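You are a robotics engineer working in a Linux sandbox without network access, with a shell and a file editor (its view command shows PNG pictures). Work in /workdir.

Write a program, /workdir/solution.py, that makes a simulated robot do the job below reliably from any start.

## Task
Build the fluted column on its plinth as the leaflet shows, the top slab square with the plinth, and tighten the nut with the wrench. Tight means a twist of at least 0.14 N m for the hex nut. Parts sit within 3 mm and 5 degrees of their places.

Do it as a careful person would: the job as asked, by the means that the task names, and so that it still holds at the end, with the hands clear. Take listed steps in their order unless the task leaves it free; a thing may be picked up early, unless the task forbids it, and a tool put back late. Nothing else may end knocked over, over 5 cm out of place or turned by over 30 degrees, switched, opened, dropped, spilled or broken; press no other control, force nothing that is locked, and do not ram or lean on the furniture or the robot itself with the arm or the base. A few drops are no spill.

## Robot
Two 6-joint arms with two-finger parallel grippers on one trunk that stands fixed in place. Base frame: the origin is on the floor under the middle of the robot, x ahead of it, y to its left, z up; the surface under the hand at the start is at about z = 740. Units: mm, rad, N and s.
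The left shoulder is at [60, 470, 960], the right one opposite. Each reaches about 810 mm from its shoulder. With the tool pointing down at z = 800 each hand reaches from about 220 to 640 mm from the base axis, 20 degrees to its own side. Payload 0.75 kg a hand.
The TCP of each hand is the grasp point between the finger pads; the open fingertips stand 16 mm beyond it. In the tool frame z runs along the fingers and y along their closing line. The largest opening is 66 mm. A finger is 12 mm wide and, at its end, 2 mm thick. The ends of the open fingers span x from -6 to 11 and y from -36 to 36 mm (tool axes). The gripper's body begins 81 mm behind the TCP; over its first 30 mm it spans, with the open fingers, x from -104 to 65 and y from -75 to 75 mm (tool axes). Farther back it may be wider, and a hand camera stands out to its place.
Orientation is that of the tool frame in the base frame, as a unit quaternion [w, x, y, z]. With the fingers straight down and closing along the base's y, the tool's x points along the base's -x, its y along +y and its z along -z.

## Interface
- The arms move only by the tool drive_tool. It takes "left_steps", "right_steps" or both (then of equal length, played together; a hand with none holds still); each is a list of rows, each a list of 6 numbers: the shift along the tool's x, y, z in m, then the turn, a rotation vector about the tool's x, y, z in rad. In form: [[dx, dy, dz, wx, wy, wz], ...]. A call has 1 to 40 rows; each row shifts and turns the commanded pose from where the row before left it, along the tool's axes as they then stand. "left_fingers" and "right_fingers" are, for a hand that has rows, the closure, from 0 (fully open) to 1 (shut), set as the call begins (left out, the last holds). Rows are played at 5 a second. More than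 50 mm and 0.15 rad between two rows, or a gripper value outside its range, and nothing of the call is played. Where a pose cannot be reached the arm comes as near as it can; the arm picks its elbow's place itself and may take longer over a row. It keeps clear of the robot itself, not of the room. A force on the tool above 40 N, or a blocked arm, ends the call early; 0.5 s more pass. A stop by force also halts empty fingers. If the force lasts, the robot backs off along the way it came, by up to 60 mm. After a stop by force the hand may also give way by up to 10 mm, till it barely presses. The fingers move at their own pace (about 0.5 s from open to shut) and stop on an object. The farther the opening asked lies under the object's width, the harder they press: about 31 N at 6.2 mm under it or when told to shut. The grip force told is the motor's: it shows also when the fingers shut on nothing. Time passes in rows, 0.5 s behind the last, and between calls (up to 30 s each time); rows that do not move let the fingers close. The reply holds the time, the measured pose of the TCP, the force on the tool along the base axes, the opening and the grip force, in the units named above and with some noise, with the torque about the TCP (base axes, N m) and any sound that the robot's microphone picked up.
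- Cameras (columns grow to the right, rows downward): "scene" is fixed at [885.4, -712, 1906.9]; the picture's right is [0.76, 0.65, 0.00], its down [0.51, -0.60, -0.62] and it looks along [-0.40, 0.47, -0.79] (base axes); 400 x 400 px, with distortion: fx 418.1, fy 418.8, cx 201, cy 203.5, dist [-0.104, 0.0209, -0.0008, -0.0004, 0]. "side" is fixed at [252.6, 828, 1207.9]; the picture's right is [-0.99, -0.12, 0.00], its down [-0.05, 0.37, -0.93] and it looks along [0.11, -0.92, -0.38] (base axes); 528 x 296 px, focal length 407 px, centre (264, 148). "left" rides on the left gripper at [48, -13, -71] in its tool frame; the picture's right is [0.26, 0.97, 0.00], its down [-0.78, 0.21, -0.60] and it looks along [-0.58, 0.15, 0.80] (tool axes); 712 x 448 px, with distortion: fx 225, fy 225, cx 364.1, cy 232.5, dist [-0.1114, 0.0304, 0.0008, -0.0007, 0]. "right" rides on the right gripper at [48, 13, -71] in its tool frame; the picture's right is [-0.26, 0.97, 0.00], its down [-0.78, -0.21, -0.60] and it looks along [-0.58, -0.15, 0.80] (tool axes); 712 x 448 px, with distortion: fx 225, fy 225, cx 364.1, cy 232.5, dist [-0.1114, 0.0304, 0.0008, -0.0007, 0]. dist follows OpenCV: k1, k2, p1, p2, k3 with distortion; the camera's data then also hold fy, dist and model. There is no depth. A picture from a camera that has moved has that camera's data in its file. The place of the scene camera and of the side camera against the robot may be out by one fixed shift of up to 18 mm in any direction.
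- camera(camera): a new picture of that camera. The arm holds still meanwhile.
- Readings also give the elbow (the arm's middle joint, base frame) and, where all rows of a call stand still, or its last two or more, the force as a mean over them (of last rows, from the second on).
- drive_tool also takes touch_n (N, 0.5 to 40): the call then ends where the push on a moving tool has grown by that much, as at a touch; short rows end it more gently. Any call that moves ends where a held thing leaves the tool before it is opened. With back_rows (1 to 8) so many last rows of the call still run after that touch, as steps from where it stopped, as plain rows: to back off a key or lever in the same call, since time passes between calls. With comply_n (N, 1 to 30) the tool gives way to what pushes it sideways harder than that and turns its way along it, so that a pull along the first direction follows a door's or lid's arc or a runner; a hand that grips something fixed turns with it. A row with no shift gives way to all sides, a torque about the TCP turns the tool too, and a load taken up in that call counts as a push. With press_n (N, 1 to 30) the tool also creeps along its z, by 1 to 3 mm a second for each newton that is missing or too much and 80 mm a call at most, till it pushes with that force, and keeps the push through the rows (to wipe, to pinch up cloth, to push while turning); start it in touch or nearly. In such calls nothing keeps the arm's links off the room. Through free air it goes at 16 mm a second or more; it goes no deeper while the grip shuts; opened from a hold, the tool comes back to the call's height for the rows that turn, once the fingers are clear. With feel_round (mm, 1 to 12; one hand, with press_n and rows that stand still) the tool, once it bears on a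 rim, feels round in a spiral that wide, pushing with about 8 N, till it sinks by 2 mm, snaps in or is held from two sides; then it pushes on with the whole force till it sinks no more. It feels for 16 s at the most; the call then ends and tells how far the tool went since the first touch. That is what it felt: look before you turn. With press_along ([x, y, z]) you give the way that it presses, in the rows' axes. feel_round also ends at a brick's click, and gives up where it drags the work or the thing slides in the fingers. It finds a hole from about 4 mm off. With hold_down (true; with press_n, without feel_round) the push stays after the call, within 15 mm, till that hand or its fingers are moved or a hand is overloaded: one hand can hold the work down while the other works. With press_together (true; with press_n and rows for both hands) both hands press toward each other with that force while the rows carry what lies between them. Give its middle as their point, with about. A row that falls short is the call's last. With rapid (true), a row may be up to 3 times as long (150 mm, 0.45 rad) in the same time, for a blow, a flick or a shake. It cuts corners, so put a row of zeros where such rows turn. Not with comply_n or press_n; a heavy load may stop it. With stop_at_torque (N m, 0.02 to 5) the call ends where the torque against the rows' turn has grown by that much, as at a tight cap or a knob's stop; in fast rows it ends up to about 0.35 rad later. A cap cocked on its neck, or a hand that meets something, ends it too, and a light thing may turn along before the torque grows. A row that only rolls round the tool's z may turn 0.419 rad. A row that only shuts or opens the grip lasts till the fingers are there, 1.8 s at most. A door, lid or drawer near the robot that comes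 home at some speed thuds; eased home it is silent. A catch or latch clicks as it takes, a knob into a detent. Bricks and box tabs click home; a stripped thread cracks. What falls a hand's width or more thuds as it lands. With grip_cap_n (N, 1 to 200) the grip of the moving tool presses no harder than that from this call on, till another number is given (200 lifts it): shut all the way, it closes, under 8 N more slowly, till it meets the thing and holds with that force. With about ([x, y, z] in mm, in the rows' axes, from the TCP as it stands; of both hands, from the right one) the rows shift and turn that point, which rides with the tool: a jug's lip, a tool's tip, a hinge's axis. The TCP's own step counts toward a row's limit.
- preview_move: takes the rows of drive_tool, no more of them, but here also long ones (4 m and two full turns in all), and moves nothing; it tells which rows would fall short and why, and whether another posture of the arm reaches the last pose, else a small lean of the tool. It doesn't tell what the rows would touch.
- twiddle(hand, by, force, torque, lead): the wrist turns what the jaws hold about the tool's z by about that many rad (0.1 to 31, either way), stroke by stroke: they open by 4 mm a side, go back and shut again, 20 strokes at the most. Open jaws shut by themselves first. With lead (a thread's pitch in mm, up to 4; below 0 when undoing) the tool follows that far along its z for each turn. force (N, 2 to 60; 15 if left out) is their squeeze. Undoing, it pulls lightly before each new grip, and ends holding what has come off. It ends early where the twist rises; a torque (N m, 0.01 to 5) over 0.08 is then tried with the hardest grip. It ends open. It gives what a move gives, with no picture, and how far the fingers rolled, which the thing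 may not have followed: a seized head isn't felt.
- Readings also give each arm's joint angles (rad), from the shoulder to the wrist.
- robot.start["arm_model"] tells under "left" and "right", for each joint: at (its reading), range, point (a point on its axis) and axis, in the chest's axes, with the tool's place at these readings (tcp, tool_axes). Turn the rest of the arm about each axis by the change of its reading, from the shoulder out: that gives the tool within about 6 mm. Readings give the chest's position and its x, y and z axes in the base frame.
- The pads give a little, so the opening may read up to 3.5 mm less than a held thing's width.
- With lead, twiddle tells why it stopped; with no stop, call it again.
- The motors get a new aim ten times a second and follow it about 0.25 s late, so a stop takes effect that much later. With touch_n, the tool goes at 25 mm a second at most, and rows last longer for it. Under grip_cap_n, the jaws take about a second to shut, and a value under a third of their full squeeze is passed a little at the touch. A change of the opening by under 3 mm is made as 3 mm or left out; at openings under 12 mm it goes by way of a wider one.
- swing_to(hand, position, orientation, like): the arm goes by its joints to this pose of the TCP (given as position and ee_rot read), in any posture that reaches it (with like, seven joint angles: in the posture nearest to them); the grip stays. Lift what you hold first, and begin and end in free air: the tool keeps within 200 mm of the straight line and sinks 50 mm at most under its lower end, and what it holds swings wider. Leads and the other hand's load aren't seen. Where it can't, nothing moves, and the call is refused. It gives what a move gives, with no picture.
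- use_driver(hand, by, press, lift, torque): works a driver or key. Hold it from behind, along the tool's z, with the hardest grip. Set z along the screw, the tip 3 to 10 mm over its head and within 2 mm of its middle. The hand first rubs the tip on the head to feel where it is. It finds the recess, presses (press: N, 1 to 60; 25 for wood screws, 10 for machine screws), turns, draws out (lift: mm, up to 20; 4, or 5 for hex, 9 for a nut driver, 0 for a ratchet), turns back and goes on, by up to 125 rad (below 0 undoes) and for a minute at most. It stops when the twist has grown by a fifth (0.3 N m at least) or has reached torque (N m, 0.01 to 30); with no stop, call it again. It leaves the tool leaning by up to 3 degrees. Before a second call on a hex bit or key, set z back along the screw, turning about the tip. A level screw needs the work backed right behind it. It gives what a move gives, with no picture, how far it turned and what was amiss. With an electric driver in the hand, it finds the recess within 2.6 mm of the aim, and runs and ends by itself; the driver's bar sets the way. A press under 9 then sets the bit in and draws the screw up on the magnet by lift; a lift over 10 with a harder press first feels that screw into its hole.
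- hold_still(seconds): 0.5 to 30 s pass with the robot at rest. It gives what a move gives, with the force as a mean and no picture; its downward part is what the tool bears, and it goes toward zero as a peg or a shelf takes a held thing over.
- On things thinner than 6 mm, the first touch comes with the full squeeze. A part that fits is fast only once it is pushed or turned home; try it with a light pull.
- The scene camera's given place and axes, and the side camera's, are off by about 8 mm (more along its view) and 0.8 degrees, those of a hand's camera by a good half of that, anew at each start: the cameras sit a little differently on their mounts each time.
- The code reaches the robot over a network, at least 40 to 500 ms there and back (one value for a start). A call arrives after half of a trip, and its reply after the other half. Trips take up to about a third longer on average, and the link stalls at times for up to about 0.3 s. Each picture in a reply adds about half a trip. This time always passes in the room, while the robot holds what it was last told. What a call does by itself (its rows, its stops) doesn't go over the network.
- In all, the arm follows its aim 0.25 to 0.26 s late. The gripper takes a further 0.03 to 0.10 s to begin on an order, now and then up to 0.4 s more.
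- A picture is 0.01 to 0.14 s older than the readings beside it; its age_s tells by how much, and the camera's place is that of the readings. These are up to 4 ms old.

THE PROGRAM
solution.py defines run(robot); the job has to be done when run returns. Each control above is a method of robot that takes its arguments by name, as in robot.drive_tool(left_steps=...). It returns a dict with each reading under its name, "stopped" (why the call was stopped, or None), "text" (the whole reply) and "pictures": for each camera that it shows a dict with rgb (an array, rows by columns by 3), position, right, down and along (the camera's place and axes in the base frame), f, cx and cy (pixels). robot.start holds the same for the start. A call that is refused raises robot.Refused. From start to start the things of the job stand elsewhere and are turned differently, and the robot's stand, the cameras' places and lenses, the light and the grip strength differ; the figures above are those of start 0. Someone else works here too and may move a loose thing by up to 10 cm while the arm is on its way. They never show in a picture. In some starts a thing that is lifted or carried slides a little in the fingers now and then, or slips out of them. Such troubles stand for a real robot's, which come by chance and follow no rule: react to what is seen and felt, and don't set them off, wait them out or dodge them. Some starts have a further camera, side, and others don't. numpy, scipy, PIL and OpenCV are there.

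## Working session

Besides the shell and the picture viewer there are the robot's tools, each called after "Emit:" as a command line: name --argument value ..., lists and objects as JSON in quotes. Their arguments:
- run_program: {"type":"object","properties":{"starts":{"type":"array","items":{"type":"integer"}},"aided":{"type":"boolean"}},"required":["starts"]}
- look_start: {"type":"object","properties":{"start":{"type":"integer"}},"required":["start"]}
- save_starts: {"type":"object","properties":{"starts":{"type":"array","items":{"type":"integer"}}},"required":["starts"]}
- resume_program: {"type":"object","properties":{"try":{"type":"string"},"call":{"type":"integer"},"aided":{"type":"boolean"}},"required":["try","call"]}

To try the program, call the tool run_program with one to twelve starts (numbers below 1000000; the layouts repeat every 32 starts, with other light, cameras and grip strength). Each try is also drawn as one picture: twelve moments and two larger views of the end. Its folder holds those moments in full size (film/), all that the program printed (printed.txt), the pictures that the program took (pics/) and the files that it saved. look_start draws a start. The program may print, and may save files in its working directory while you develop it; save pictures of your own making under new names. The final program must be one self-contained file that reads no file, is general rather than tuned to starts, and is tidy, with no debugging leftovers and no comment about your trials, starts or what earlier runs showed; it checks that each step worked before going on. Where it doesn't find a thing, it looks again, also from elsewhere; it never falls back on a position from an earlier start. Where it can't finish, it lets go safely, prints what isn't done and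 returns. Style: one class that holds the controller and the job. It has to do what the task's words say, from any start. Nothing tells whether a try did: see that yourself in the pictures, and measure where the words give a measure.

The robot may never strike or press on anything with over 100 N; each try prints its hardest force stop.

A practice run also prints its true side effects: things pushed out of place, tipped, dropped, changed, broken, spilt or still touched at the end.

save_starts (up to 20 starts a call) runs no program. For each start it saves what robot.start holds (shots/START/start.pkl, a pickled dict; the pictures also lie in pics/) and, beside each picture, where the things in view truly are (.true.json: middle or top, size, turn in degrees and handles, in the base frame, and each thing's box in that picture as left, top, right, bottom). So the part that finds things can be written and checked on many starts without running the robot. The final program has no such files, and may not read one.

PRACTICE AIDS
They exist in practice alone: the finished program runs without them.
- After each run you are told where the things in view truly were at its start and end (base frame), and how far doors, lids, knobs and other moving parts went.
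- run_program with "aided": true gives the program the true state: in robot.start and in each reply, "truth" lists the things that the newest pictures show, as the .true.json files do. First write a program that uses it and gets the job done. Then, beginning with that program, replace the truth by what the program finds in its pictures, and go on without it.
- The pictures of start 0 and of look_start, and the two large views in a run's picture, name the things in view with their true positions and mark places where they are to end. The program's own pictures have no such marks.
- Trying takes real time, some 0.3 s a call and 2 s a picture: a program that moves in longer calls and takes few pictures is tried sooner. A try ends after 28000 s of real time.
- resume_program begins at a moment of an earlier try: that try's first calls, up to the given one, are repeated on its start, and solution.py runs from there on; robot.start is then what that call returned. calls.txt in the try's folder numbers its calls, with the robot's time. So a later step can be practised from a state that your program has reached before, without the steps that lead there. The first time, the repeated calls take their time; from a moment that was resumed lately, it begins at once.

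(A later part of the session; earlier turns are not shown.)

```bash
cd /workdir; cat src/20_plan.py src/25_mesh.py
```

```text
# ---------------------------------------------------------------- room for the arms

def solid(pose, half, rounding=0.0, wall=None):
    """An obstacle: a box with rounded upright edges; with wall, only a shell that thick about its sides."""
    return Record(pose=pose, half=np.array(half, float), rounding=rounding, wall=wall)


def moved(solids, pose):
    return [solid(pose @ s.pose, s.half, s.rounding, s.wall) for s in solids]


def distance_to(thing, points):
    local = np.abs((points - thing.pose[:3, 3]) @ thing.pose[:3, :3])
    dx, dy = local[..., 0] - thing.half[0] + thing.rounding, local[..., 1] - thing.half[1] + thing.rounding
    side = np.hypot(np.maximum(dx, 0), np.maximum(dy, 0)) + np.minimum(np.maximum(dx, dy), 0) - thing.rounding
    if thing.wall is not None:
        side = np.abs(side + thing.wall / 2) - thing.wall / 2
    dz = local[..., 2] - thing.half[2]
    return np.hypot(np.maximum(side, 0), np.maximum(dz, 0)) + np.minimum(np.maximum(side, dz), 0)


def clearances(points, radii, solids, far):
    """How far each ball is from the nearest solid, far at most."""
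    flat, radii = points.reshape(-1, 3), np.broadcast_to(radii, points.shape[:-1]).ravel()
    least, x, y, z = np.full(len(flat), float(far)), *flat.T.copy()
    reach = radii + far
    for thing in solids:
        middle, half = thing.pose[:3, 3], np.abs(thing.pose[:3, :3]) @ thing.half
        near = np.nonzero((z - reach < middle[2] + half[2]) & (np.abs(x - middle[0]) < half[0] + reach)
                          & (np.abs(y - middle[1]) < half[1] + reach))[0]
        if len(near):
            least[near] = np.minimum(least[near], distance_to(thing, flat[near]) - radii[near])
    return least.reshape(points.shape[:-1])


def batch_frames(hand, Q):
    """Elbow, wrist and tool axes for many sets of joint angles."""
    s = SIDE[hand]
    upper = turns(2, -s * Q[:, 0]) @ turns(1, Q[:, 1])
    elbow = SHOULDER[hand] + upper @ [ELBOW_OFFSET, 0, UPPER_ARM]
    fore = upper @ turns(1, Q[:, 2])
    wrist = elbow + FOREARM * fore[:, :, 2]
    return elbow, wrist, fore @ turns(2, -s * Q[:, 3]) @ turns(1, Q[:, 4]) @ turns(2, -s * Q[:, 5])


ARM_SHARES = np.array([0.0, 0.2, 0.35, 0.5, 0.62, 0.74, 0.87, 1.0])
ARM_RADII = np.array([45.0, 35, 35, 38, 42, 42, 42, 42])


def body_points(hand, Q, balls):
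    """Centres (one set for each row of Q) and radii of the balls on the tool and along the forearm."""
    elbow, wrist, R = batch_frames(hand, np.atleast_2d(Q))
    tool = wrist[:, None] + (balls[:, :3] + [0, 0, HAND]) @ R.transpose(0, 2, 1)
    arm = elbow[:, None] + (wrist - elbow)[:, None] * ARM_SHARES[:, None]
    return np.concatenate([tool, arm], 1), np.r_[balls[:, 3], ARM_RADII]


def arm_solids(hand, q, width):
    """An arm at these joint angles, as an obstacle for the other."""
    _, upper, elbow, _, _, tool = arm_frames(hand, q)
    return ([solid(upper @ shift(20, 0, 150), (60, 45, 190), 20), solid(elbow @ shift(z=150), (45, 45, 195), 30)]
            + moved([solid(shift(z=-150), (40, 45, 50), 25), solid(shift(z=-92), (30, 78, 20)),
                     solid(shift(-20, 0, -108), (88, 26, 42)), solid(shift(z=-50), (28, width / 2 + 27, 25)),
                     solid(shift(2, 0, -5), (15, width / 2 + 14, 21))], tool))


class Room:
    """What one arm, with its load, has to keep clear of."""

    def __init__(self, hand, balls, solids):
        self.hand, self.balls = hand, balls
        self.solids = solids + [solid(shift(*SHOULDER[hand] - [0, 0, 60]), (75, 75, 110), 75)]

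    def clearance(self, Q, far=45.0):
        """The least distance to anything, at most far, for each set of joint angles."""
        return clearances(*body_points(self.hand, Q, self.balls), self.solids, far).min(1)

    def path(self, start, goal, rng, margin):
        """Waypoints from start to goal; the margin kept dwindles to what the ends have. None if none is found."""
        ends = np.array([start, goal])
        end_points, end_room = body_points(self.hand, ends, self.balls)[0], self.clearance(ends) - 1.0

        def is_free(a, b):
            Q = np.linspace(a, b, int(np.abs(b - a) @ JOINT_LEVERS / 14) + 2)
            for part in (Q[2::4], Q[0::4], Q[1::2]):
                if len(part):
                    points, radii = body_points(self.hand, part, self.balls)
                    gone = np.linalg.norm(points[:, None] - end_points, axis=3)
                    wanted = np.minimum((end_room[:, None] + 0.2 * np.maximum(gone - 12, 0)).min(1), margin)
                    if (clearances(points, radii, self.solids, margin + 1) < wanted).any():
                        return False
            return (Q[:, 2] - Q[:, 1] < max(MOST_FOLDED, (ends[:, 2] - ends[:, 1]).max() + 0.01)).all()

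        if is_free(start, goal):
            return [start, goal]
        trees = [[(start, None)], [(goal, None)]]
        low = np.maximum(ends.min(0) - [0.4, 0.9, 0.7, 0.7, 0.7, 0.5], JOINT_LOW + 0.1)
        high = np.minimum(ends.max(0) + [0.4, 0.2, 0.5, 0.7, 0.7, 0.5], JOINT_HIGH - 0.1)
        low[2], low[4] = max(low[2], 0.45), max(low[4], 0.3)

        def grow(tree, target, stride):
            parent = int(np.argmin(np.abs(np.array([q for q, _ in tree]) - target) @ JOINT_LEVERS))
            q = tree[parent][0]
            step = q + (target - q) * min(1.0, stride / (np.abs(target - q) @ JOINT_LEVERS + 1e-6))
            if not is_free(q, step):
                return False
            tree.append((step, parent))
            return True

        for tree in trees:
            for lift in [0, -0.15, 0.1, 0, 0, 0], [0, -0.4, 0.2, 0, 0, 0], [0, -0.4, 0.55, 0, 0, 0]:
                grow(tree, np.clip(tree[0][0] + lift, low, high), 1e6)
        for attempt in range(500):
            tree, other = trees[attempt % 2], trees[1 - attempt % 2]
            if ((attempt < 2 or grow(tree, rng.uniform(low, high), rng.choice([60, 200, 600])))
                    and grow(other, tree[-1][0], 1e6)):
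                halves = []
                for branch in trees:
                    node, half = len(branch) - 1, []
                    while node is not None:
                        half.append(branch[node][0])
                        node = branch[node][1]
                    halves.append(half)
                return shorten(halves[0][::-1] + halves[1][1:], is_free, rng)
        return None


def shorten(path, is_free, rng):
    for attempt in range(16):
        k = 0
        while attempt % 5 == 0 and k < len(path) - 2:
            if is_free(path[k], path[k + 2]):
                del path[k + 1]
            else:
                k += 1
        if len(path) == 2:
            break
        k, share = rng.integers(1, len(path) - 1), rng.uniform(0.2, 0.8)
        corner = path[k] + (path[k - 1] * share + path[k + 1] * (1 - share) - path[k]) * rng.uniform(0.1, 0.6, 6)
        if is_free(path[k - 1], corner) and is_free(corner, path[k + 1]):
            path[k] = corner
    return path


BACK_OFF = 42.0


class Station:
    """One hand taking a part from a place, or bringing it there along a way; rates each grasp of the part."""

    def __init__(self, hand, kind, way, solids, play, extra=0.0):
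        self.hand, self.kind, self.way, self.solids, self.play = hand, kind, way, solids, play
        tools = np.array(way) @ np.array([hold.tool for hold in kind.grasps])[:, None]
        self.Q = inverse(hand, np.concatenate([tools] + [tools[:, -1:] @ shift(z=-BACK_OFF * k / 3) for k in (1, 2, 3)], 1))
        spare = ease_along(self.Q)
        stretch = 0.2 / np.sin(np.maximum(np.nan_to_num(self.Q[:, len(way) - 1, 2]) - 0.196, 0.1) / 2)
        self.bound = np.where(spare > 0.01, 0.25 / (np.abs(spare) + 0.03) + stretch, np.inf) + extra
        self.costs = {}

    def cost(self, k):
        if k not in self.costs:
            balls = hand_balls(self.hand, self.kind.grasps[k].width + 2 * self.play)
            balls[:, 3] += np.minimum(0.06 * (TIP[2] - balls[:, 2]), 8)
            room = Room(self.hand, balls, self.solids).clearance(self.Q[k], 12).min()
            self.costs[k] = self.bound[k] + 4 / (room + 0.5) if room > 0.3 else np.inf
        return self.costs[k]


def best_carry(takes, puts, patience=400):
    """The cheapest way to carry a part from one of these stations to one of those, in one grasp; None if none."""
    pairs = [(take, put) for take in takes for put in puts if take.hand == put.hand]
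    if not pairs:
        return None
    own = np.array([hold.cost for hold in takes[0].kind.grasps])
    bounds = np.array([take.bound + put.bound + own for take, put in pairs])
    best = None
    for index in np.argsort(bounds, axis=None):
        pair, k = divmod(index, len(own))
        if bounds[pair, k] + 0.7 >= (best.cost if best else np.inf) or patience < 0:
            break
        take, put = pairs[pair]
        patience -= (k not in take.costs) + (k not in put.costs)
        if take.cost(k) < np.inf and take.cost(k) + put.cost(k) + own[k] < (best.cost if best else np.inf):
            best = Record(cost=take.cost(k) + put.cost(k) + own[k], hand=take.hand, grasp=take.kind.grasps[k],
                          play=take.play, start=take.way[-1], way=put.way, staged=False)
    return best


def carry_costs(takes, choices):
    """The cost of the best carry to each of several lists of stations; a fixed high one where it takes two grasps."""
    carries = [best_carry(takes, puts, 60) for puts in choices]
    return [min(carry.cost, 12.0) if carry else 12.0 for carry in carries]


def cheapest(stations, count):
    """For each hand and grasp, the least cost among these stations."""
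    costs = {hand: np.full(count, np.inf) for hand in SIDE}
    for station in stations:
        for k in np.nonzero(station.bound + 0.3 < costs[station.hand])[0]:
            costs[station.hand][k] = min(costs[station.hand][k], station.cost(k))
    return costs


# ---------------------------------------------------------------- shapes, and fitting them to pictures

def loft(sections, closed=False):
    """Triangles over anticlockwise outlines that run from below, round the outside, upward."""
    sections = np.array(sections, float)
    count, n = sections.shape[:2]
    k = np.arange(n)
    triangles = []
    for a in range(count if closed else count - 1):
        low, high = a * n, (a + 1) % count * n
        triangles += [np.c_[low + k, low + (k + 1) % n, high + (k + 1) % n], np.c_[low + k, high + (k + 1) % n, high + k]]
    if not closed:
        fan = np.c_[np.zeros(n - 2, int), k[1:-1], k[2:]]
        triangles += [fan[:, ::-1], fan + (count - 1) * n]
    return sections.reshape(-1, 3), np.vstack(triangles)


def at_height(outline, z):
    return np.c_[outline, np.full(len(outline), z)]


def circle(radius, count=48, phase=0.0):
    angles = np.arange(count) * 2 * np.pi / count + phase
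    return radius * np.c_[np.cos(angles), np.sin(angles)]


def block(x0, x1, y0, y1, z0, z1):
    return loft([at_height([(x0, y0), (x1, y0), (x1, y1), (x0, y1)], z) for z in (z0, z1)])


def turned(profile, closed=True, count=48, phase=0.0):
    return loft([at_height(circle(r, count, phase), z) for r, z in profile], closed)


def pierced(corners, radius, height, per_side):
    """A plate with these corners and a round hole in its middle."""
    corners = np.array(corners, float)
    rim = np.vstack([np.linspace(a, b, per_side, endpoint=False) for a, b in zip(corners, np.roll(corners, -1, 0))])
    hole = circle(radius, len(rim), np.arctan2(*rim[per_side // 2, ::-1]) - np.pi / len(corners))
    return loft([at_height(hole, 0), at_height(rim, 0), at_height(rim, height), at_height(hole, height)], closed=True)


def make_mesh(*parts):
    """Joins lofts and lists each edge with the two triangles beside it."""
    starts = np.cumsum([0] + [len(points) for points, _ in parts])
    points = np.vstack([points for points, _ in parts])
    triangles = np.vstack([part[1] + start for part, start in zip(parts, starts)])
    a, b, c = points[triangles].transpose(1, 0, 2)
    normals = unit(np.cross(b - a, c - a))
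    ends = np.sort(triangles[:, [0, 1, 1, 2, 2, 0]].reshape(-1, 2), axis=1)
    order = np.lexsort(ends.T)
    sides = (order // 3).reshape(-1, 2)
    return Record(points=points, triangles=triangles, normals=normals, edges=ends[order[::2]], sides=sides,
                  sharp=(normals[sides[:, 0]] * normals[sides[:, 1]]).sum(1) < np.cos(deg(38)),
                  middle=(points.min(0) + points.max(0)) / 2, radius=np.linalg.norm(np.ptp(points, axis=0)) / 2)


def hidden_by(mesh, pose, eye, points, slack=1.2):
    """Which points (base frame) the mesh at this pose hides from the eye."""
    back = inv(pose)
    eye, rays = apply(back, eye), apply(back, points) - apply(back, eye)
    lengths = np.linalg.norm(rays, axis=1)
    near = np.linalg.norm(np.cross(rays, mesh.middle - eye), axis=1) < mesh.radius * lengths
    hidden = np.zeros(len(points), bool)
    if near.any():
        a, b, c = (mesh.points[mesh.triangles] - eye).transpose(1, 0, 2)
        facing = (a * mesh.normals).sum(1) < 0
        a, b, c, normals, rays = a[facing], b[facing], c[facing], mesh.normals[facing], rays[near]
        through = (rays @ np.cross(a, b).T <= 0) & (rays @ np.cross(b, c).T <= 0) & (rays @ np.cross(c, a).T <= 0)
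        before = (rays @ normals.T) * (1 - slack / lengths[near])[:, None] < (a * normals).sum(1)
        hidden[near] = (through & before).any(1)
    return hidden


def visible_edges(view, mesh, pose, spacing=4.0, blockers=()):
    """Points (the mesh's axes) about spacing pixels apart on the outline and the creases that the view shows."""
    eye = apply(inv(pose), view.eye)
    start, stop = mesh.points[mesh.edges[:, 0]], mesh.points[mesh.edges[:, 1]]
    facing = np.einsum("nkj,nj->nk", mesh.normals[mesh.sides], unit(eye - start))
    outline = (facing[:, 0] > 0) != (facing[:, 1] > 0)
    chosen = np.nonzero(outline | (mesh.sharp & (facing.min(1) > 0.08)))[0]
    pixels = view.project(apply(pose, mesh.points))
    lengths = np.minimum(np.linalg.norm(np.diff(pixels[mesh.edges[chosen]], axis=1)[:, 0], axis=1), 900) / spacing
    ends = np.cumsum(lengths)
    marks = np.arange(0.5, ends[-1] if len(ends) else 0)
    index = np.searchsorted(ends, marks)
    edge, share = chosen[index], 1 - (ends[index] - marks) / lengths[index]
    points = start[edge] + (stop - start)[edge] * share[:, None]
    world = apply(pose, points)
    pixels = view.project(world)
    keep = view.shows(pixels, 4)
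    for other, place in [(mesh, pose)] + list(blockers):
        keep[keep] = ~hidden_by(other, place, view.eye, world[keep])
    edge, share, points, world, pixels = edge[keep], share[keep], points[keep], world[keep], pixels[keep]
    along = unit(view.project(world + 0.5 * unit(stop - start)[edge] @ pose[:3, :3].T) - pixels)
    across = along[:, ::-1] * [1, -1]
    outward = view.project(world + 0.5 * mesh.normals[mesh.sides[edge]].sum(1) @ pose[:3, :3].T) - pixels
    across *= np.where((across * outward).sum(1) < 0, -1, 1)[:, None]
    return Record(points=points, pixels=pixels, across=across, outline=outline[edge], edge=edge, share=share)


def sample(image, pixels):
    flat = np.ascontiguousarray(pixels.reshape(-1, 2), np.float32)
    padded = np.resize(flat, (-(-len(flat) // 512), 512, 2)) if len(flat) else np.zeros((1, 1, 2), np.float32)
    values = cv2.remap(image, padded, None, cv2.INTER_LINEAR, borderMode=cv2.BORDER_REPLICATE)
    return values.reshape(-1, *image.shape[2:])[:len(flat)].reshape(pixels.shape[:-1] + image.shape[2:])


def edge_profiles(view, edges, reach):
    """Strength (0 to 1) of the picture's edges across each point, every half pixel out to reach."""
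    offsets = np.arange(-reach - 1, reach + 1.25, 0.5)
    along = edges.across[:, ::-1] * [1, -1]
    lines = edges.pixels[:, None] + edges.across[:, None] * offsets[:, None]
    colour = sum(sample(view.tones, lines + along[:, None] * step) for step in (-1.3, 0, 1.3)) / 3
    change = np.linalg.norm(colour[:, 4:] - colour[:, :-4], axis=2)
    return offsets[2:-2], change


def edge_candidates(view, edges, reach, count=4):
    """For each point the places (pixels across) and weights of the few clearest edges near it."""
    offsets, change = edge_profiles(view, edges, reach)
    left, middle, right = change[:, :-2], change[:, 1:-1], change[:, 2:]
    peaks = np.where((middle > left) & (middle >= right), middle, 0)
    places = offsets[1:-1] + 0.25 * (right - left) / np.maximum(2 * middle - left - right, 1e-6) * (peaks > 0)
    best = np.argsort(-peaks, axis=1)[:, :count]
    strength = np.take_along_axis(peaks, best, 1) ** 2
    return np.take_along_axis(places, best, 1), strength / (strength + CLEAR_EDGE ** 2)


CLEAR_EDGE = 0.09


def nearest_edges(places, weights, predicted, spread):
    """Soft choice among each point's candidates: the miss in pixels and how much it counts."""
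    miss = places - predicted[:, None]
    belief = weights * np.exp(-0.5 * (miss / spread) ** 2)
    total = belief.sum(1)
    return (belief * miss).sum(1) / (total + 1e-9), total / (total + 0.25), belief.max(1)


def fit_pose(mesh, pose, views, spread, reaches=(6, 3), blockers=(), spacing=4.0, carrier=None):
    """Moves the mesh until its edges lie on the pictures' edges.

    spread: how far (mm, rad, in the mesh's own axes) the pose may be off, or a matrix of six such ways.
    With a carrier, the pose is in that hand's axes.
    The score (0 to 1) is the share of its visible edges that the pictures bear out."""
    spread, spacing = np.diag(spread) if np.ndim(spread) == 1 else spread, min(spacing, mesh.radius / 5)
    change, score, normal, count = np.zeros(6), 0.0, np.eye(6), 0
    for reach in reaches:
        slopes, places, weights = [], [], []
        for view in views:
            here = (view.tools[carrier] if carrier else np.eye(4)) @ pose @ twist_pose(spread @ change)
            other = OTHER[view.hand]
            edges = visible_edges(view, mesh, here, spacing, [*blockers, (hand_mesh(round(view.widths[other])), view.tools[other])])
            if len(edges.points):
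                moved = [view.project(apply(here, edges.points + 0.2 * axis)) - edges.pixels for axis in np.eye(3)]
                slope = np.einsum("knj,nj->nk", moved, edges.across) / 0.2
                slopes.append(np.c_[slope, np.cross(edges.points, slope)] @ spread)
                found = edge_candidates(view, edges, reach)
                places.append(found[0])
                weights.append(found[1])
        if not slopes:
            break
        slope, places, weights, step = np.vstack(slopes), np.vstack(places), np.vstack(weights), np.zeros(6)
        for width in np.geomspace(reach * 0.55, max(0.7, reach * 0.2), 7):
            miss, counts, _ = nearest_edges(places, weights, slope @ step, width)
            weighted = slope.T * counts / (2.0 * width ** 2 + 1)
            normal = weighted @ slope + np.eye(6)
            step += np.linalg.solve(normal, weighted @ miss - change - step)
        change += step
        score, count = nearest_edges(places, weights, slope @ step, 0.9)[2].mean(), len(slope)
    return Record(pose=pose @ twist_pose(spread @ change), score=score, count=count,
                  doubt=np.sqrt(np.diag(spread @ np.linalg.inv(normal) @ spread.T)))


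def spread_about(pivot, spread):
    """The matrix for fit_pose of a spread that is given in the axes of pivot, a pose in the mesh's own."""
    R, arm = pivot[:3, :3], np.cross(pivot[:3, 3], pivot[:3, :3].T).T
    return np.block([[R, arm], [np.zeros((3, 3)), R]]) * spread


def joined(things, pose):
    """One mesh, in the axes of this pose, of several (mesh, pose)."""
    return make_mesh(*[(apply(inv(pose) @ place, mesh.points), mesh.triangles) for mesh, place in things])


def best_fit(mesh, poses, views, spread, blockers=(), carrier=None):
    """The best of the fits that start from these poses."""
    rough = [fit_pose(mesh, pose, views, spread, (12, 6, 3), blockers, 7.0, carrier) for pose in poses]
    return fit_pose(mesh, max(rough, key=lambda fit: fit.score).pose, views, spread, (4, 3), blockers, 4.0, carrier)


def fit_on_level(mesh, pose, views, across, up, tilt, yaw, reaches, blockers=(), spacing=4.0):
    """fit_pose with a spread in level axes about the mesh's middle."""
    pivot = inv(pose) @ shift(*apply(pose, mesh.middle))
    return fit_pose(mesh, pose, views, spread_about(pivot, [across, across, up, tilt, tilt, yaw]), reaches, blockers, spacing)


def levelled(mesh, pose, floor):
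    """The nearest pose at which one of the mesh's axes is upright and its origin's level, or else its lowest point, is on the floor."""
    axis = np.abs(pose[2, :3]).argmax()
    T, lean = pose.copy(), np.cross(pose[:3, axis] * np.sign(pose[2, axis]), UP)
    T[:3, :3] = Rotation.from_rotvec(unit(lean) * np.arcsin(np.linalg.norm(lean))).as_matrix() @ pose[:3, :3]
    T[:3, 3] += apply(pose, mesh.middle) - apply(T, mesh.middle)
    return shift(z=floor - min(apply(T, mesh.points)[:, 2].min(), T[2, 3])) @ T


def is_level(pose):
    return np.abs(pose[2, :3]).max() > 0.9997
```

```bash
cd /workdir; cat src/30_parts.py src/40_find.py src/55_stock.py
```

```text
# ---------------------------------------------------------------- the parts

@functools.lru_cache(maxsize=None)
def hand_mesh(width):
    return make_mesh(*[loft(finger_sections(width, side)) for side in (-1, 1)], block(-24, 24, -75, 75, -110, -75),
                     block(-35, 35, -35, 35, -220, -110))


def placed(part, pose):
    return apply(pose, part[0]), part[1]


def bulge(reach, radius):
    return [(reach - radius * (1 - np.cos(a)), radius * (1 + np.sin(a))) for a in np.linspace(-np.pi / 2, np.pi / 2, 9)]


STAVE_LENGTH, COLLAR, STAVE_HALF = 162.0, 125.3, 6.3
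SHAFT_OUTLINE = np.array([(0, 11.4), (0, -11.4), (9.7, -15.6), (11.3, -10.6), (12.3, -5.3), (12.6, 0), (12.3, 5.3),
                          (11.3, 10.6), (9.7, 15.6)]) - [STAVE_HALF, 0]
TENON_OUTLINE = np.array([(0, 11.4), (0, -11.4), (7, -14.4), (8.45, -9.8), (9.35, -4.9), (9.65, 0), (9.35, 4.9),
                          (8.45, 9.8), (7, 14.4)]) - [STAVE_HALF, 0]
PLINTH_TOP, STEP_TOP, BOSS_TOP, ROD_TOP, SLOT_RADIUS = 24.0, 28.0, 47.0, 210.0, 35.3
TENON_TOP, COLLAR_TOP = STEP_TOP + STAVE_LENGTH, STEP_TOP + COLLAR
NUT_HEIGHT, NUT_HALF, PITCH, HEAD_HEIGHT = 6.5, 6.5, 1.25, 5.8
HANDLE = rot_z(deg(166.2)) @ shift(y=2.9)
ROUND = 16
BOARD_TOP, RAIL_TOP, PEG_TOP, RAILS, PEG = 5.0, 17.0, 18.5, (-12.5, 67.5), shift(25, -67.5)


def spanner_mesh():
    """The origin is where the nut sits in the open jaw, whose mouth faces along x."""
    outer = [(8.8, 7.5), (7.2, 10.5), (2.9, 13.1), (-3.3, 13.9), (-9.5, 12.2), (-15, 5.8), (-16.5, -3), (-12.5, -10.8),
             (-6.3, -14.8), (0.4, -14.7), (5.8, -11.9), (9.4, -7.6)]
    inner = [(9, 6.6), (6, 6.6), (2, 6.6), (-2, 6.6), (-4.8, 6.6), (-7.9, 2.8), (-7.9, -2.8), (-5.2, -6.6), (-3, -6.6),
             (1, -6.6), (6, -6.6), (9.4, -6.6)]
    head = loft([[(*i, 0), (*i, HEAD_HEIGHT), (*o, HEAD_HEIGHT), (*o, 0)] for i, o in zip(inner, outer)])
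    handle = loft([[(x, -w, 2.2), (x, w, 2.2), (x, w, 4.6), (x, -w, 4.6)] for x, w in ((15, 9), (33, 6.9), (142, 5.6))])
    eye = turned([(6.7, 1), (10.2, 1), (10.2, 7.4), (6.7, 7.4)], count=20)
    return make_mesh(head, placed(handle, HANDLE), placed(eye, HANDLE @ shift(151.8)))


def plinth_mesh():
    corner = 1 / np.cos(np.pi / 8)
    boss = turned([(28.4 * corner, STEP_TOP), (28.4 * corner, 42), (26.2 * corner, BOSS_TOP - 0.3)], False, 8, np.pi / 8)
    rod = turned([(3.7, BOSS_TOP), (3.7, 192.9), (4, 193), (4, ROD_TOP - 1), (3, ROD_TOP)], False, 16)
    strips = [placed(block(60.5, 74.7, -52, 52, 1, 15.2), rot_z(k * np.pi / 2)) for k in range(4)]
    return make_mesh(block(-60.2, 60.2, -60.2, 60.2, 1, PLINTH_TOP), turned([(41.2, PLINTH_TOP), (41.2, STEP_TOP)], False),
                     boss, rod, *strips)


def grasps(point, closing, width, steepest, cost=0.0, beyond=0.0, lowest=None):
    """Holds with the fingertips at this point, the tool leaning about the closing line.

    Their lower corner goes no deeper than the level lowest, which is the point's unless given."""
    holds = []
    for lean, flip in itertools.product(deg(np.arange(-steepest, steepest + 1, 10)), (-1, 1)):
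        rise = max(TIP_HALF * abs(np.sin(lean)) - (0 if lowest is None else point[2] - lowest), 0)
        tip = frame(point, -UP, np.multiply(closing, flip)) @ shift(z=-rise) @ rot_y(lean) @ shift(z=beyond * abs(np.sin(lean)))
        holds.append(Record(tool=tip @ shift(*-TIP), width=width, lean=lean, cost=cost + 0.6 * lean ** 2 + 0.8 * max(lean - 0.3, 0)))
    return holds


def ring_kind(name, mesh, inner, outer, height, level, lowest, rounding=None, turns=ROUND):
    rim = circle((inner + outer) / 2, 20)
    balls = np.c_[at_height(rim, height / 2), np.full(20, np.hypot(outer - inner, height) / 2)]
    body = solid(shift(z=height / 2), (outer, outer, height / 2), outer if rounding is None else rounding, outer - inner)
    return Record(name=name, mesh=mesh, solids=[body], balls=balls, height=height, turns=turns, inner=inner, outer=outer,
                  grasps=grasps(((inner + outer) / 2, 0, level), (1, 0, 0), outer - inner, 50, lowest=lowest))


# turns: in how many ways a part can lie turned about its z and look the same.
BASE_RING = ring_kind("base ring", make_mesh(turned([(42.3, 0), *bulge(57.8, 7.7), (49.2, 15.5), (49.2, 19.6), (42.3, 19.6)])),
                      42.3, 57.8, 20.0, 4.0, 2.0)
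NECK_RING = ring_kind("neck ring", make_mesh(turned([(39.4, 0), *bulge(49.4, 4.7), (39.4, 9.4)])), 39.4, 49.4, 10.0, 2.5, 1.8)
FLARED_RING = ring_kind("flared ring", make_mesh(turned([(39.3, 0), (45.5, 0), (55, 13.5), (55, 15.8), (39.3, 15.8)])),
                        39.3, 55.0, 16.0, 9.0, 7.0)
SLAB = ring_kind("top slab", make_mesh(pierced(circle(57.2 * np.sqrt(2), 4, -np.pi / 4), 39.3, 14, 12)),
                 39.3, 57.2, 14.0, 6.0, 5.0, rounding=0.0, turns=4)
SLAB.balls = np.vstack([SLAB.balls, np.c_[circle(66, 4, np.pi / 4), [7] * 4, [16] * 4]])
SLAB_TOP = COLLAR_TOP + NECK_RING.height + FLARED_RING.height + SLAB.height
STAVE = Record(
    name="stave", height=STAVE_LENGTH, turns=1,
    mesh=make_mesh(loft([at_height(SHAFT_OUTLINE, 0), at_height(SHAFT_OUTLINE, COLLAR),
                         at_height(TENON_OUTLINE, COLLAR + 0.2), at_height(TENON_OUTLINE, STAVE_LENGTH)])),
    solids=[solid(shift(z=COLLAR / 2), (STAVE_HALF, 14.8, COLLAR / 2), 3), solid(shift(-1.5, 0, 143.6), (4.8, 12.8, 18.4), 1)],
    balls=np.array([(0, y, z, 9) for y in (-7, 7) for z in np.linspace(8, 154, 8)], float),
    grasps=grasps((-1.5, 0, 152), (1, 0, 0), 9.6, 70) + grasps((0.7, 0, 152), (0, 1, 0), 28.8, 80, cost=1.5, beyond=3.5))
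STRAP_TOP = SLAB_TOP + 5
STRAP = Record(
    name="strap", height=5.0, turns=2, mesh=make_mesh(pierced([(52, -14), (52, 14), (-52, 14), (-52, -14)], 4.3, 4.8, 4)),
    solids=[solid(shift(z=2.5), (52, 14, 2.5))],
    balls=np.array([(x, y, 2.5, 7.5) for x in np.linspace(-45, 45, 6) for y in (-7, 7)]),
    grasps=[hold for x in (0, -14, 14) for hold in grasps((x, 0, 0.6), (0, 1, 0), 28.0, 50, abs(x) / 7)],
    tugs=[hold for x in (-47, -36, 36, 47) for hold in grasps((x, 0, 0.6), (0, 1, 0), 28.0, 50)])
NUT = Record(
    name="nut", height=NUT_HEIGHT, turns=6, solids=[solid(shift(z=3.2), (7, 7, 3.2), 7)], balls=np.array([(0, 0, 3.2, 7.0)]),
    mesh=make_mesh(pierced(circle(NUT_HALF / np.cos(np.pi / 6), 6, -np.pi / 6), 4, NUT_HEIGHT - 0.2, 4)),
    grasps=grasps((0, 0, 1.0), (1, 0, 0), 2 * NUT_HALF, 50))
SPANNER = Record(
    name="spanner", height=HEAD_HEIGHT, turns=1, mesh=spanner_mesh(),
    solids=[solid(shift(-3.5, 0, 3), (13.5, 14.5, 3), 13), solid(HANDLE @ shift(88, 0, 3.5), (74, 7, 3))],
    balls=np.c_[apply(HANDLE, [(x, 0, 3.5) for x in np.linspace(0, 152, 9)]), [15, 10, 8, 8, 8, 8, 8, 8, 11]],
    grasps=[hold for x, cost in ((75, 0), (95, 0.7)) for hold in grasps(apply(HANDLE, (x, 0, 0.3)), HANDLE[:3, 1], 12.5, 50, cost)])
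PLINTH = Record(
    name="plinth", turns=4, height=PLINTH_TOP, mesh=plinth_mesh(),
    solids=[solid(shift(z=7.5), (75, 52, 7.5)), solid(shift(z=7.5), (52, 75, 7.5)), solid(shift(z=12), (60, 60, PLINTH_TOP - 12)),
            solid(shift(z=BOSS_TOP / 2), (27.8, 27.8, BOSS_TOP / 2), 22), solid(shift(z=ROD_TOP / 2), (4, 4, ROD_TOP / 2), 4)])
BOARD = Record(
    name="tool board", turns=1, height=BOARD_TOP,
    mesh=make_mesh(block(-45, 45, -92.5, 92.5, 1, BOARD_TOP), *[block(-42.5, 42.5, y - 5, y + 5, BOARD_TOP, RAIL_TOP) for y in RAILS],
                   placed(turned([(4.7, BOARD_TOP), (4.7, PEG_TOP), (2.2, PEG_TOP), (2.2, 23)], False, 12), PEG)),
    solids=[solid(shift(), (45, 92.5, BOARD_TOP)), solid(PEG, (4.7, 4.7, PEG_TOP), 4.7), solid(PEG, (2.2, 2.2, 23), 2.2),
            *[solid(shift(y=y), (42.5, 5, RAIL_TOP)) for y in RAILS]])
RACK = Record(name="rack", turns=2, height=30.0, mesh=make_mesh(block(-127, 127, -57, 57, 1, 30)), solids=[solid(shift(), (130, 60, 32))])
LEAFLET = Record(
    name="leaflet", turns=2, height=0.0,
    mesh=make_mesh(loft([at_height([(-x, -210), (x, -210), (x, 210), (-x, 210)], z) for x, z in ((96, 1), (1, 265))])),
    solids=[solid(shift(), (100 - 24 * k, 214, 70 + 66 * k)) for k in range(4)])
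TABLE_TOP, ROBOT_STAND = solid(shift(450, 0, -50), (900, 1100, 50)), solid(shift(-50, 0, 802), (228, 620, 33))
UNSEEN = Record(solids=[solid(shift(450, 0, 850), (900, 1100, 110)), solid(shift(800, 0, 850), (230, 1100, 165))])


# ---------------------------------------------------------------- finding things on the table

CELL, CORNER, CELLS = 2.5, np.array([150.0, -750.0]), (320, 600)
# Colours, against the table's: how much redder and how much yellower, and by how much each may differ.
BARE, WOOD, RED_WOOD, DARK_WOOD = (0, 0, 0.09, 0.05), (0.44, -0.03, 0.17, 0.06), (0.62, -0.12, 0.17, 0.06), (0.36, -0.12, 0.17, 0.06)
STEEL, BRASS, COVERED = (0.16, -0.155, 0.11, 0.06), (0.4, 0.25, 0.25, 0.17), None


def place_of(cells):
    return CORNER + CELL * (np.asarray(cells) + 0.5)


def ground(z, every):
    """Points at this height over the middles of the cells, taken so many at a time each way."""
    return np.dstack([place_of((np.moveaxis(np.indices(np.array(CELLS) // every), 0, -1) + 0.5) * every - 0.5),
                      np.full(np.array(CELLS) // every, z)])


def peaks(image, least, count, apart=25.0):
    """The cells of the highest peaks."""
    cells = np.argwhere((image == ndimage.maximum_filter(image, int(apart / CELL) | 1)) & (image > least))
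    return cells[np.argsort(-image[tuple(cells.T)])[:count]]


def stencil(mesh, pose):
    """A filter for the mesh's shape from above, against a narrow band round it."""
    points = apply(pose, mesh.points)[:, :2] / CELL
    half = int(np.abs(points).max()) + 5
    mask = np.zeros((2 * half + 1,) * 2, np.uint8)
    for corners in np.round((points[mesh.triangles][..., ::-1] + half) * 16).astype(np.int32):
        cv2.fillConvexPoly(mask, corners, 1, cv2.LINE_8, 4)
    band = cv2.dilate(mask, np.ones((7, 7), np.uint8)) - mask
    return (mask / mask.sum() - 0.7 * band / band.sum()).astype(np.float32)


class Survey:
    """What a set of pictures from above tells about the table."""

    def __init__(self, views):
        self.views, self.tint, self.layers = views, {}, {}
        for hand in SIDE:
            seen = [(view, view.project(ground(TABLE, 8)[5:-8, 12:-12])) for view in views if view.hand == hand]
            colours = np.vstack([sample(view.tones, pixels[view.shows(pixels)]) for view, pixels in seen] + [np.zeros((1, 3))])[:, 1:]
            some = colours[::len(colours) // 200 + 1]
            near = np.linalg.norm(some[:, None] - colours, axis=2) < 0.05
            self.tint[hand] = colours[near[near.sum(1).argmax()]].mean(0)
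        bare = cv2.morphologyEx((self.layer(TABLE, BARE) > 0.4).astype(np.uint8), cv2.MORPH_OPEN, np.ones((15, 15), np.uint8))
        table = cv2.fillConvexPoly(np.zeros(CELLS, np.uint8), cv2.convexHull(cv2.findNonZero(bare)), 1)
        self.inland = CELL * (ndimage.distance_transform_edt(np.pad(table, 1))[1:-1, 1:-1] - ndimage.distance_transform_edt(1 - table))
        self.open = (self.inland > -40).astype(np.float32)

    def layer(self, z, colour):
        """For each cell, the share of the pictures that show this colour at this height over it."""
        if colour is COVERED:
            return np.clip(1 - self.layer(z, BARE) / 0.12, 0, 1) * (self.inland > 0)
        if (round(z), colour) not in self.layers:
            points, total = ground(z, 4), np.zeros(CELLS + (2,), np.float32)
            for view in self.views:
                red, yellow = np.moveaxis(view.tones[..., 1:] - self.tint[view.hand].astype(np.float32), -1, 0)
                off = ((red - colour[0]) / colour[2]) ** 2 + ((yellow - 0.4 * red - colour[1]) / colour[3]) ** 2
                where = np.dstack([view.project(points), 1 / (1 + ((points - view.eye) ** 2).sum(2) / 350 ** 2)])
                where = cv2.resize(where.astype(np.float32), CELLS[::-1])
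                image = np.dstack([view.clear / (1 + off ** 3), view.clear]).astype(np.float32)
                total += cv2.remap(image, where[..., 0], where[..., 1], cv2.INTER_LINEAR) * where[..., 2:]
            self.layers[round(z), colour] = total[..., 0] / (total[..., 1] + 0.3)
        return self.layers[round(z), colour]

    def nearest(self, point, count):
        """The pictures that show a point from closest."""
        return sorted((view for view in self.views if view.shows(view.project(point), 10)),
                      key=lambda view: np.linalg.norm(view.eye - point))[:count]

    def shapes(self, kind, level, count):
        """Poses at which a kind's shape from above stands out in its colour, lying on this level."""
        colour, step, _ = LOOKS[kind.name]
        rest = levelled(kind.mesh, rot_y(-np.pi / 2) if kind is STAVE else np.eye(4), level)
        rest = shift(*-apply(rest, kind.mesh.middle)[:2]) @ rest
        layer = self.layer(level if colour is COVERED else level + 0.8 * (12 if kind is STAVE else kind.height), colour) * self.open
        yaws = deg(np.arange(0, 360 / max(kind.turns, 2), step))
        fits = np.array([cv2.filter2D(layer, -1, stencil(kind.mesh, rot_z(yaw) @ rest), borderType=cv2.BORDER_CONSTANT) for yaw in yaws])
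        best = fits.max(0)
        return [shift(*place_of((i, j))) @ rot_z(yaws[fits[:, i, j].argmax()]) @ rest
                for i, j in peaks(best, max(0.08, 0.55 * best.max()), count, max(25, kind.mesh.radius / 2))]

    def posts(self, level):
        """Poses of upright staves wherever something of wood stands on this level, turned as its footprint lies."""
        wood = np.array([self.layer(level + z, WOOD) for z in (55, 85, 115, 145)])
        wood = cv2.GaussianBlur(((wood.mean(0) + wood.min(0)) / 2) ** 2, (0, 0), 1.8) * self.open
        return [shift(*place_of(cell), level) for cell in peaks(wood, 0.4, 12)]

    def rule_out(self, part):
        """Leaves the ground under a thing out of the search for others."""
        corners = (apply(part.pose, part.kind.mesh.points)[:, :2] - CORNER) / CELL
        cv2.fillConvexPoly(self.open, cv2.convexHull(corners[:, ::-1].astype(np.int32)), 0)


# For each kind its colour, the steps (degrees) in which it is turned in the search, and the heights that it may lie on.
LOOKS = {PLINTH.name: (WOOD, 10, [0]), LEAFLET.name: (COVERED, 4, [0]), RACK.name: (COVERED, 6, [0]), BOARD.name: (COVERED, 6, [0]),
         BASE_RING.name: (RED_WOOD, 90, [0, 20]), FLARED_RING.name: (RED_WOOD, 90, [0, 20]), NECK_RING.name: (DARK_WOOD, 90, [0, 20]),
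         SLAB.name: (WOOD, 10, [0, 20]), SPANNER.name: (STEEL, 5, [15, 0]), STRAP.name: (STEEL, 8, [0, 15]),
         NUT.name: (BRASS, 90, [5, 20]), STAVE.name: (WOOD, 5, [0, 18])}

    # ------------------------------------------------------------ taking stock

    def floors(self, kind, pose):
        """The heights of the table and of whatever lies under a thing at this pose."""
        points = apply(pose, kind.balls[:, :3])
        tops = [self.table]
        for thing in self.standing()[2:]:
            if is_level(thing.pose) and distance_to(thing, at_height(points[:, :2], thing.pose[2, 3])).min() < 0:
                tops.append(thing.pose[2, 3] + np.abs(thing.pose[2, :3]) @ thing.half)
        return np.array(tops)

    def fit_resting(self, kind, starts, views, blockers, slack=4.0):
        """The best fit from these poses: lying level on something if the pictures allow it, else as they have it."""
        mesh, tilt = kind.mesh, min(8 / kind.mesh.radius, 0.3)
        rough = max((fit_on_level(mesh, pose, views, slack, 4, tilt, 0.35, (8, 5, 3), blockers, 7.0) for pose in starts),
                    key=lambda fit: fit.score)
        free = fit_on_level(mesh, rough.pose, views, 2, 3, tilt, 0.2, (3, 2), blockers)
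        floors = self.floors(kind, free.pose)
        poses = [levelled(mesh, free.pose, floor) for floor in floors]
        pose = min(poses, key=lambda pose: gap(pose, free.pose)[0])
        flat = fit_on_level(mesh, pose, views, 2, 1.0, 0.0005, 0.2, (3, 2), blockers)
        return flat if flat.score > free.score - 0.03 else free

    def twins(self, kind, pose):
        """The poses that look much like this one from above."""
        middle = shift(*kind.mesh.middle)
        flips = [np.eye(4)] + [rot_z(np.pi)] * (kind.turns == 1)
        if kind is STAVE and abs(pose[2, 2]) < 0.7:
            flips += [rot_x(np.pi), rot_y(np.pi)]
        return [pose @ middle @ flip @ inv(middle) for flip in flips]

    def find_fixed(self, survey, kind):
        """The thing of this kind that stands on the table."""
        fits = []
        for pose in survey.shapes(kind, self.table, 3):
            views = survey.nearest(apply(pose, kind.mesh.middle), 12)
            fits += [fit_on_level(kind.mesh, twin, views, 6, 3 if kind is PLINTH else 1, 0.0005, 0.1, (10, 6, 3, 2), spacing=6.0)
                     for twin in self.twins(kind, pose)]
        best = max(fits, key=lambda fit: fit.score, default=None)
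        self.note(kind, fits)
        return Part(kind, best.pose) if best and best.score > SEEN else None

    def find_loose(self, survey, hints):
        """Adds the missing things that the pictures bear out best, from these hints: a kind and poses to start from."""
        fits = []
        for kind, starts in hints:
            views = survey.nearest(apply(starts[0], kind.mesh.middle), 9)
            fit = self.fit_resting(kind, starts, views, [])
            twins = [self.fit_resting(kind, [pose], views, self.blockers()) for pose in self.twins(kind, fit.pose)]
            fits.append((kind, max(twins, key=lambda fit: fit.score)))
            self.note(kind, twins)
        for kind, fit in sorted(fits, key=lambda pair: -pair[1].score):
            taken = clearances(apply(fit.pose, kind.balls[:, :3]), 0.0, self.standing()[2:], 1) < -1.5
            if self.missing(kind) and fit.score > SEEN and taken.mean() < 0.25:
                self.parts.append(Part(kind, fit.pose))

    def missing(self, kind):
        return (8 if kind is STAVE else 1) - sum(part.kind is kind for part in self.parts)

    def note(self, *a):
        pass

    def find_workplace(self, survey):
        plinth = self.find_fixed(survey, PLINTH)
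        if not plinth:
            raise Trouble("the plinth is not to be seen")
        plinth.pose = plinth.fitted = min(alike(PLINTH, plinth.pose), key=lambda pose: abs(heading(pose)))
        self.table, fixtures = plinth.pose[2, 3], []
        survey.rule_out(plinth)
        for kind in LEAFLET, RACK, BOARD:
            fixtures += filter(None, [self.find_fixed(survey, kind)])
            if kind is LEAFLET and fixtures:
                survey.rule_out(fixtures[0])
        self.plinth, self.parts, self.fixtures = plinth, [plinth], fixtures

    def find_parts(self, survey):
        if self.missing(STAVE):
            self.find_loose(survey, [(STAVE, [pose @ rot_z(yaw) for yaw in deg([0, 45, 90, 135])]) for pose in survey.posts(self.table)])
        for kinds in [BASE_RING, FLARED_RING, NECK_RING, SLAB], [SPANNER], [STRAP], [STAVE], [NUT]:
            for level in range(2):
                self.find_loose(survey, [(kind, self.twins(kind, pose)) for kind in kinds if self.missing(kind)
                                         for pose in survey.shapes(kind, self.table + LOOKS[kind.name][2][level], 2 + self.missing(kind))])
```

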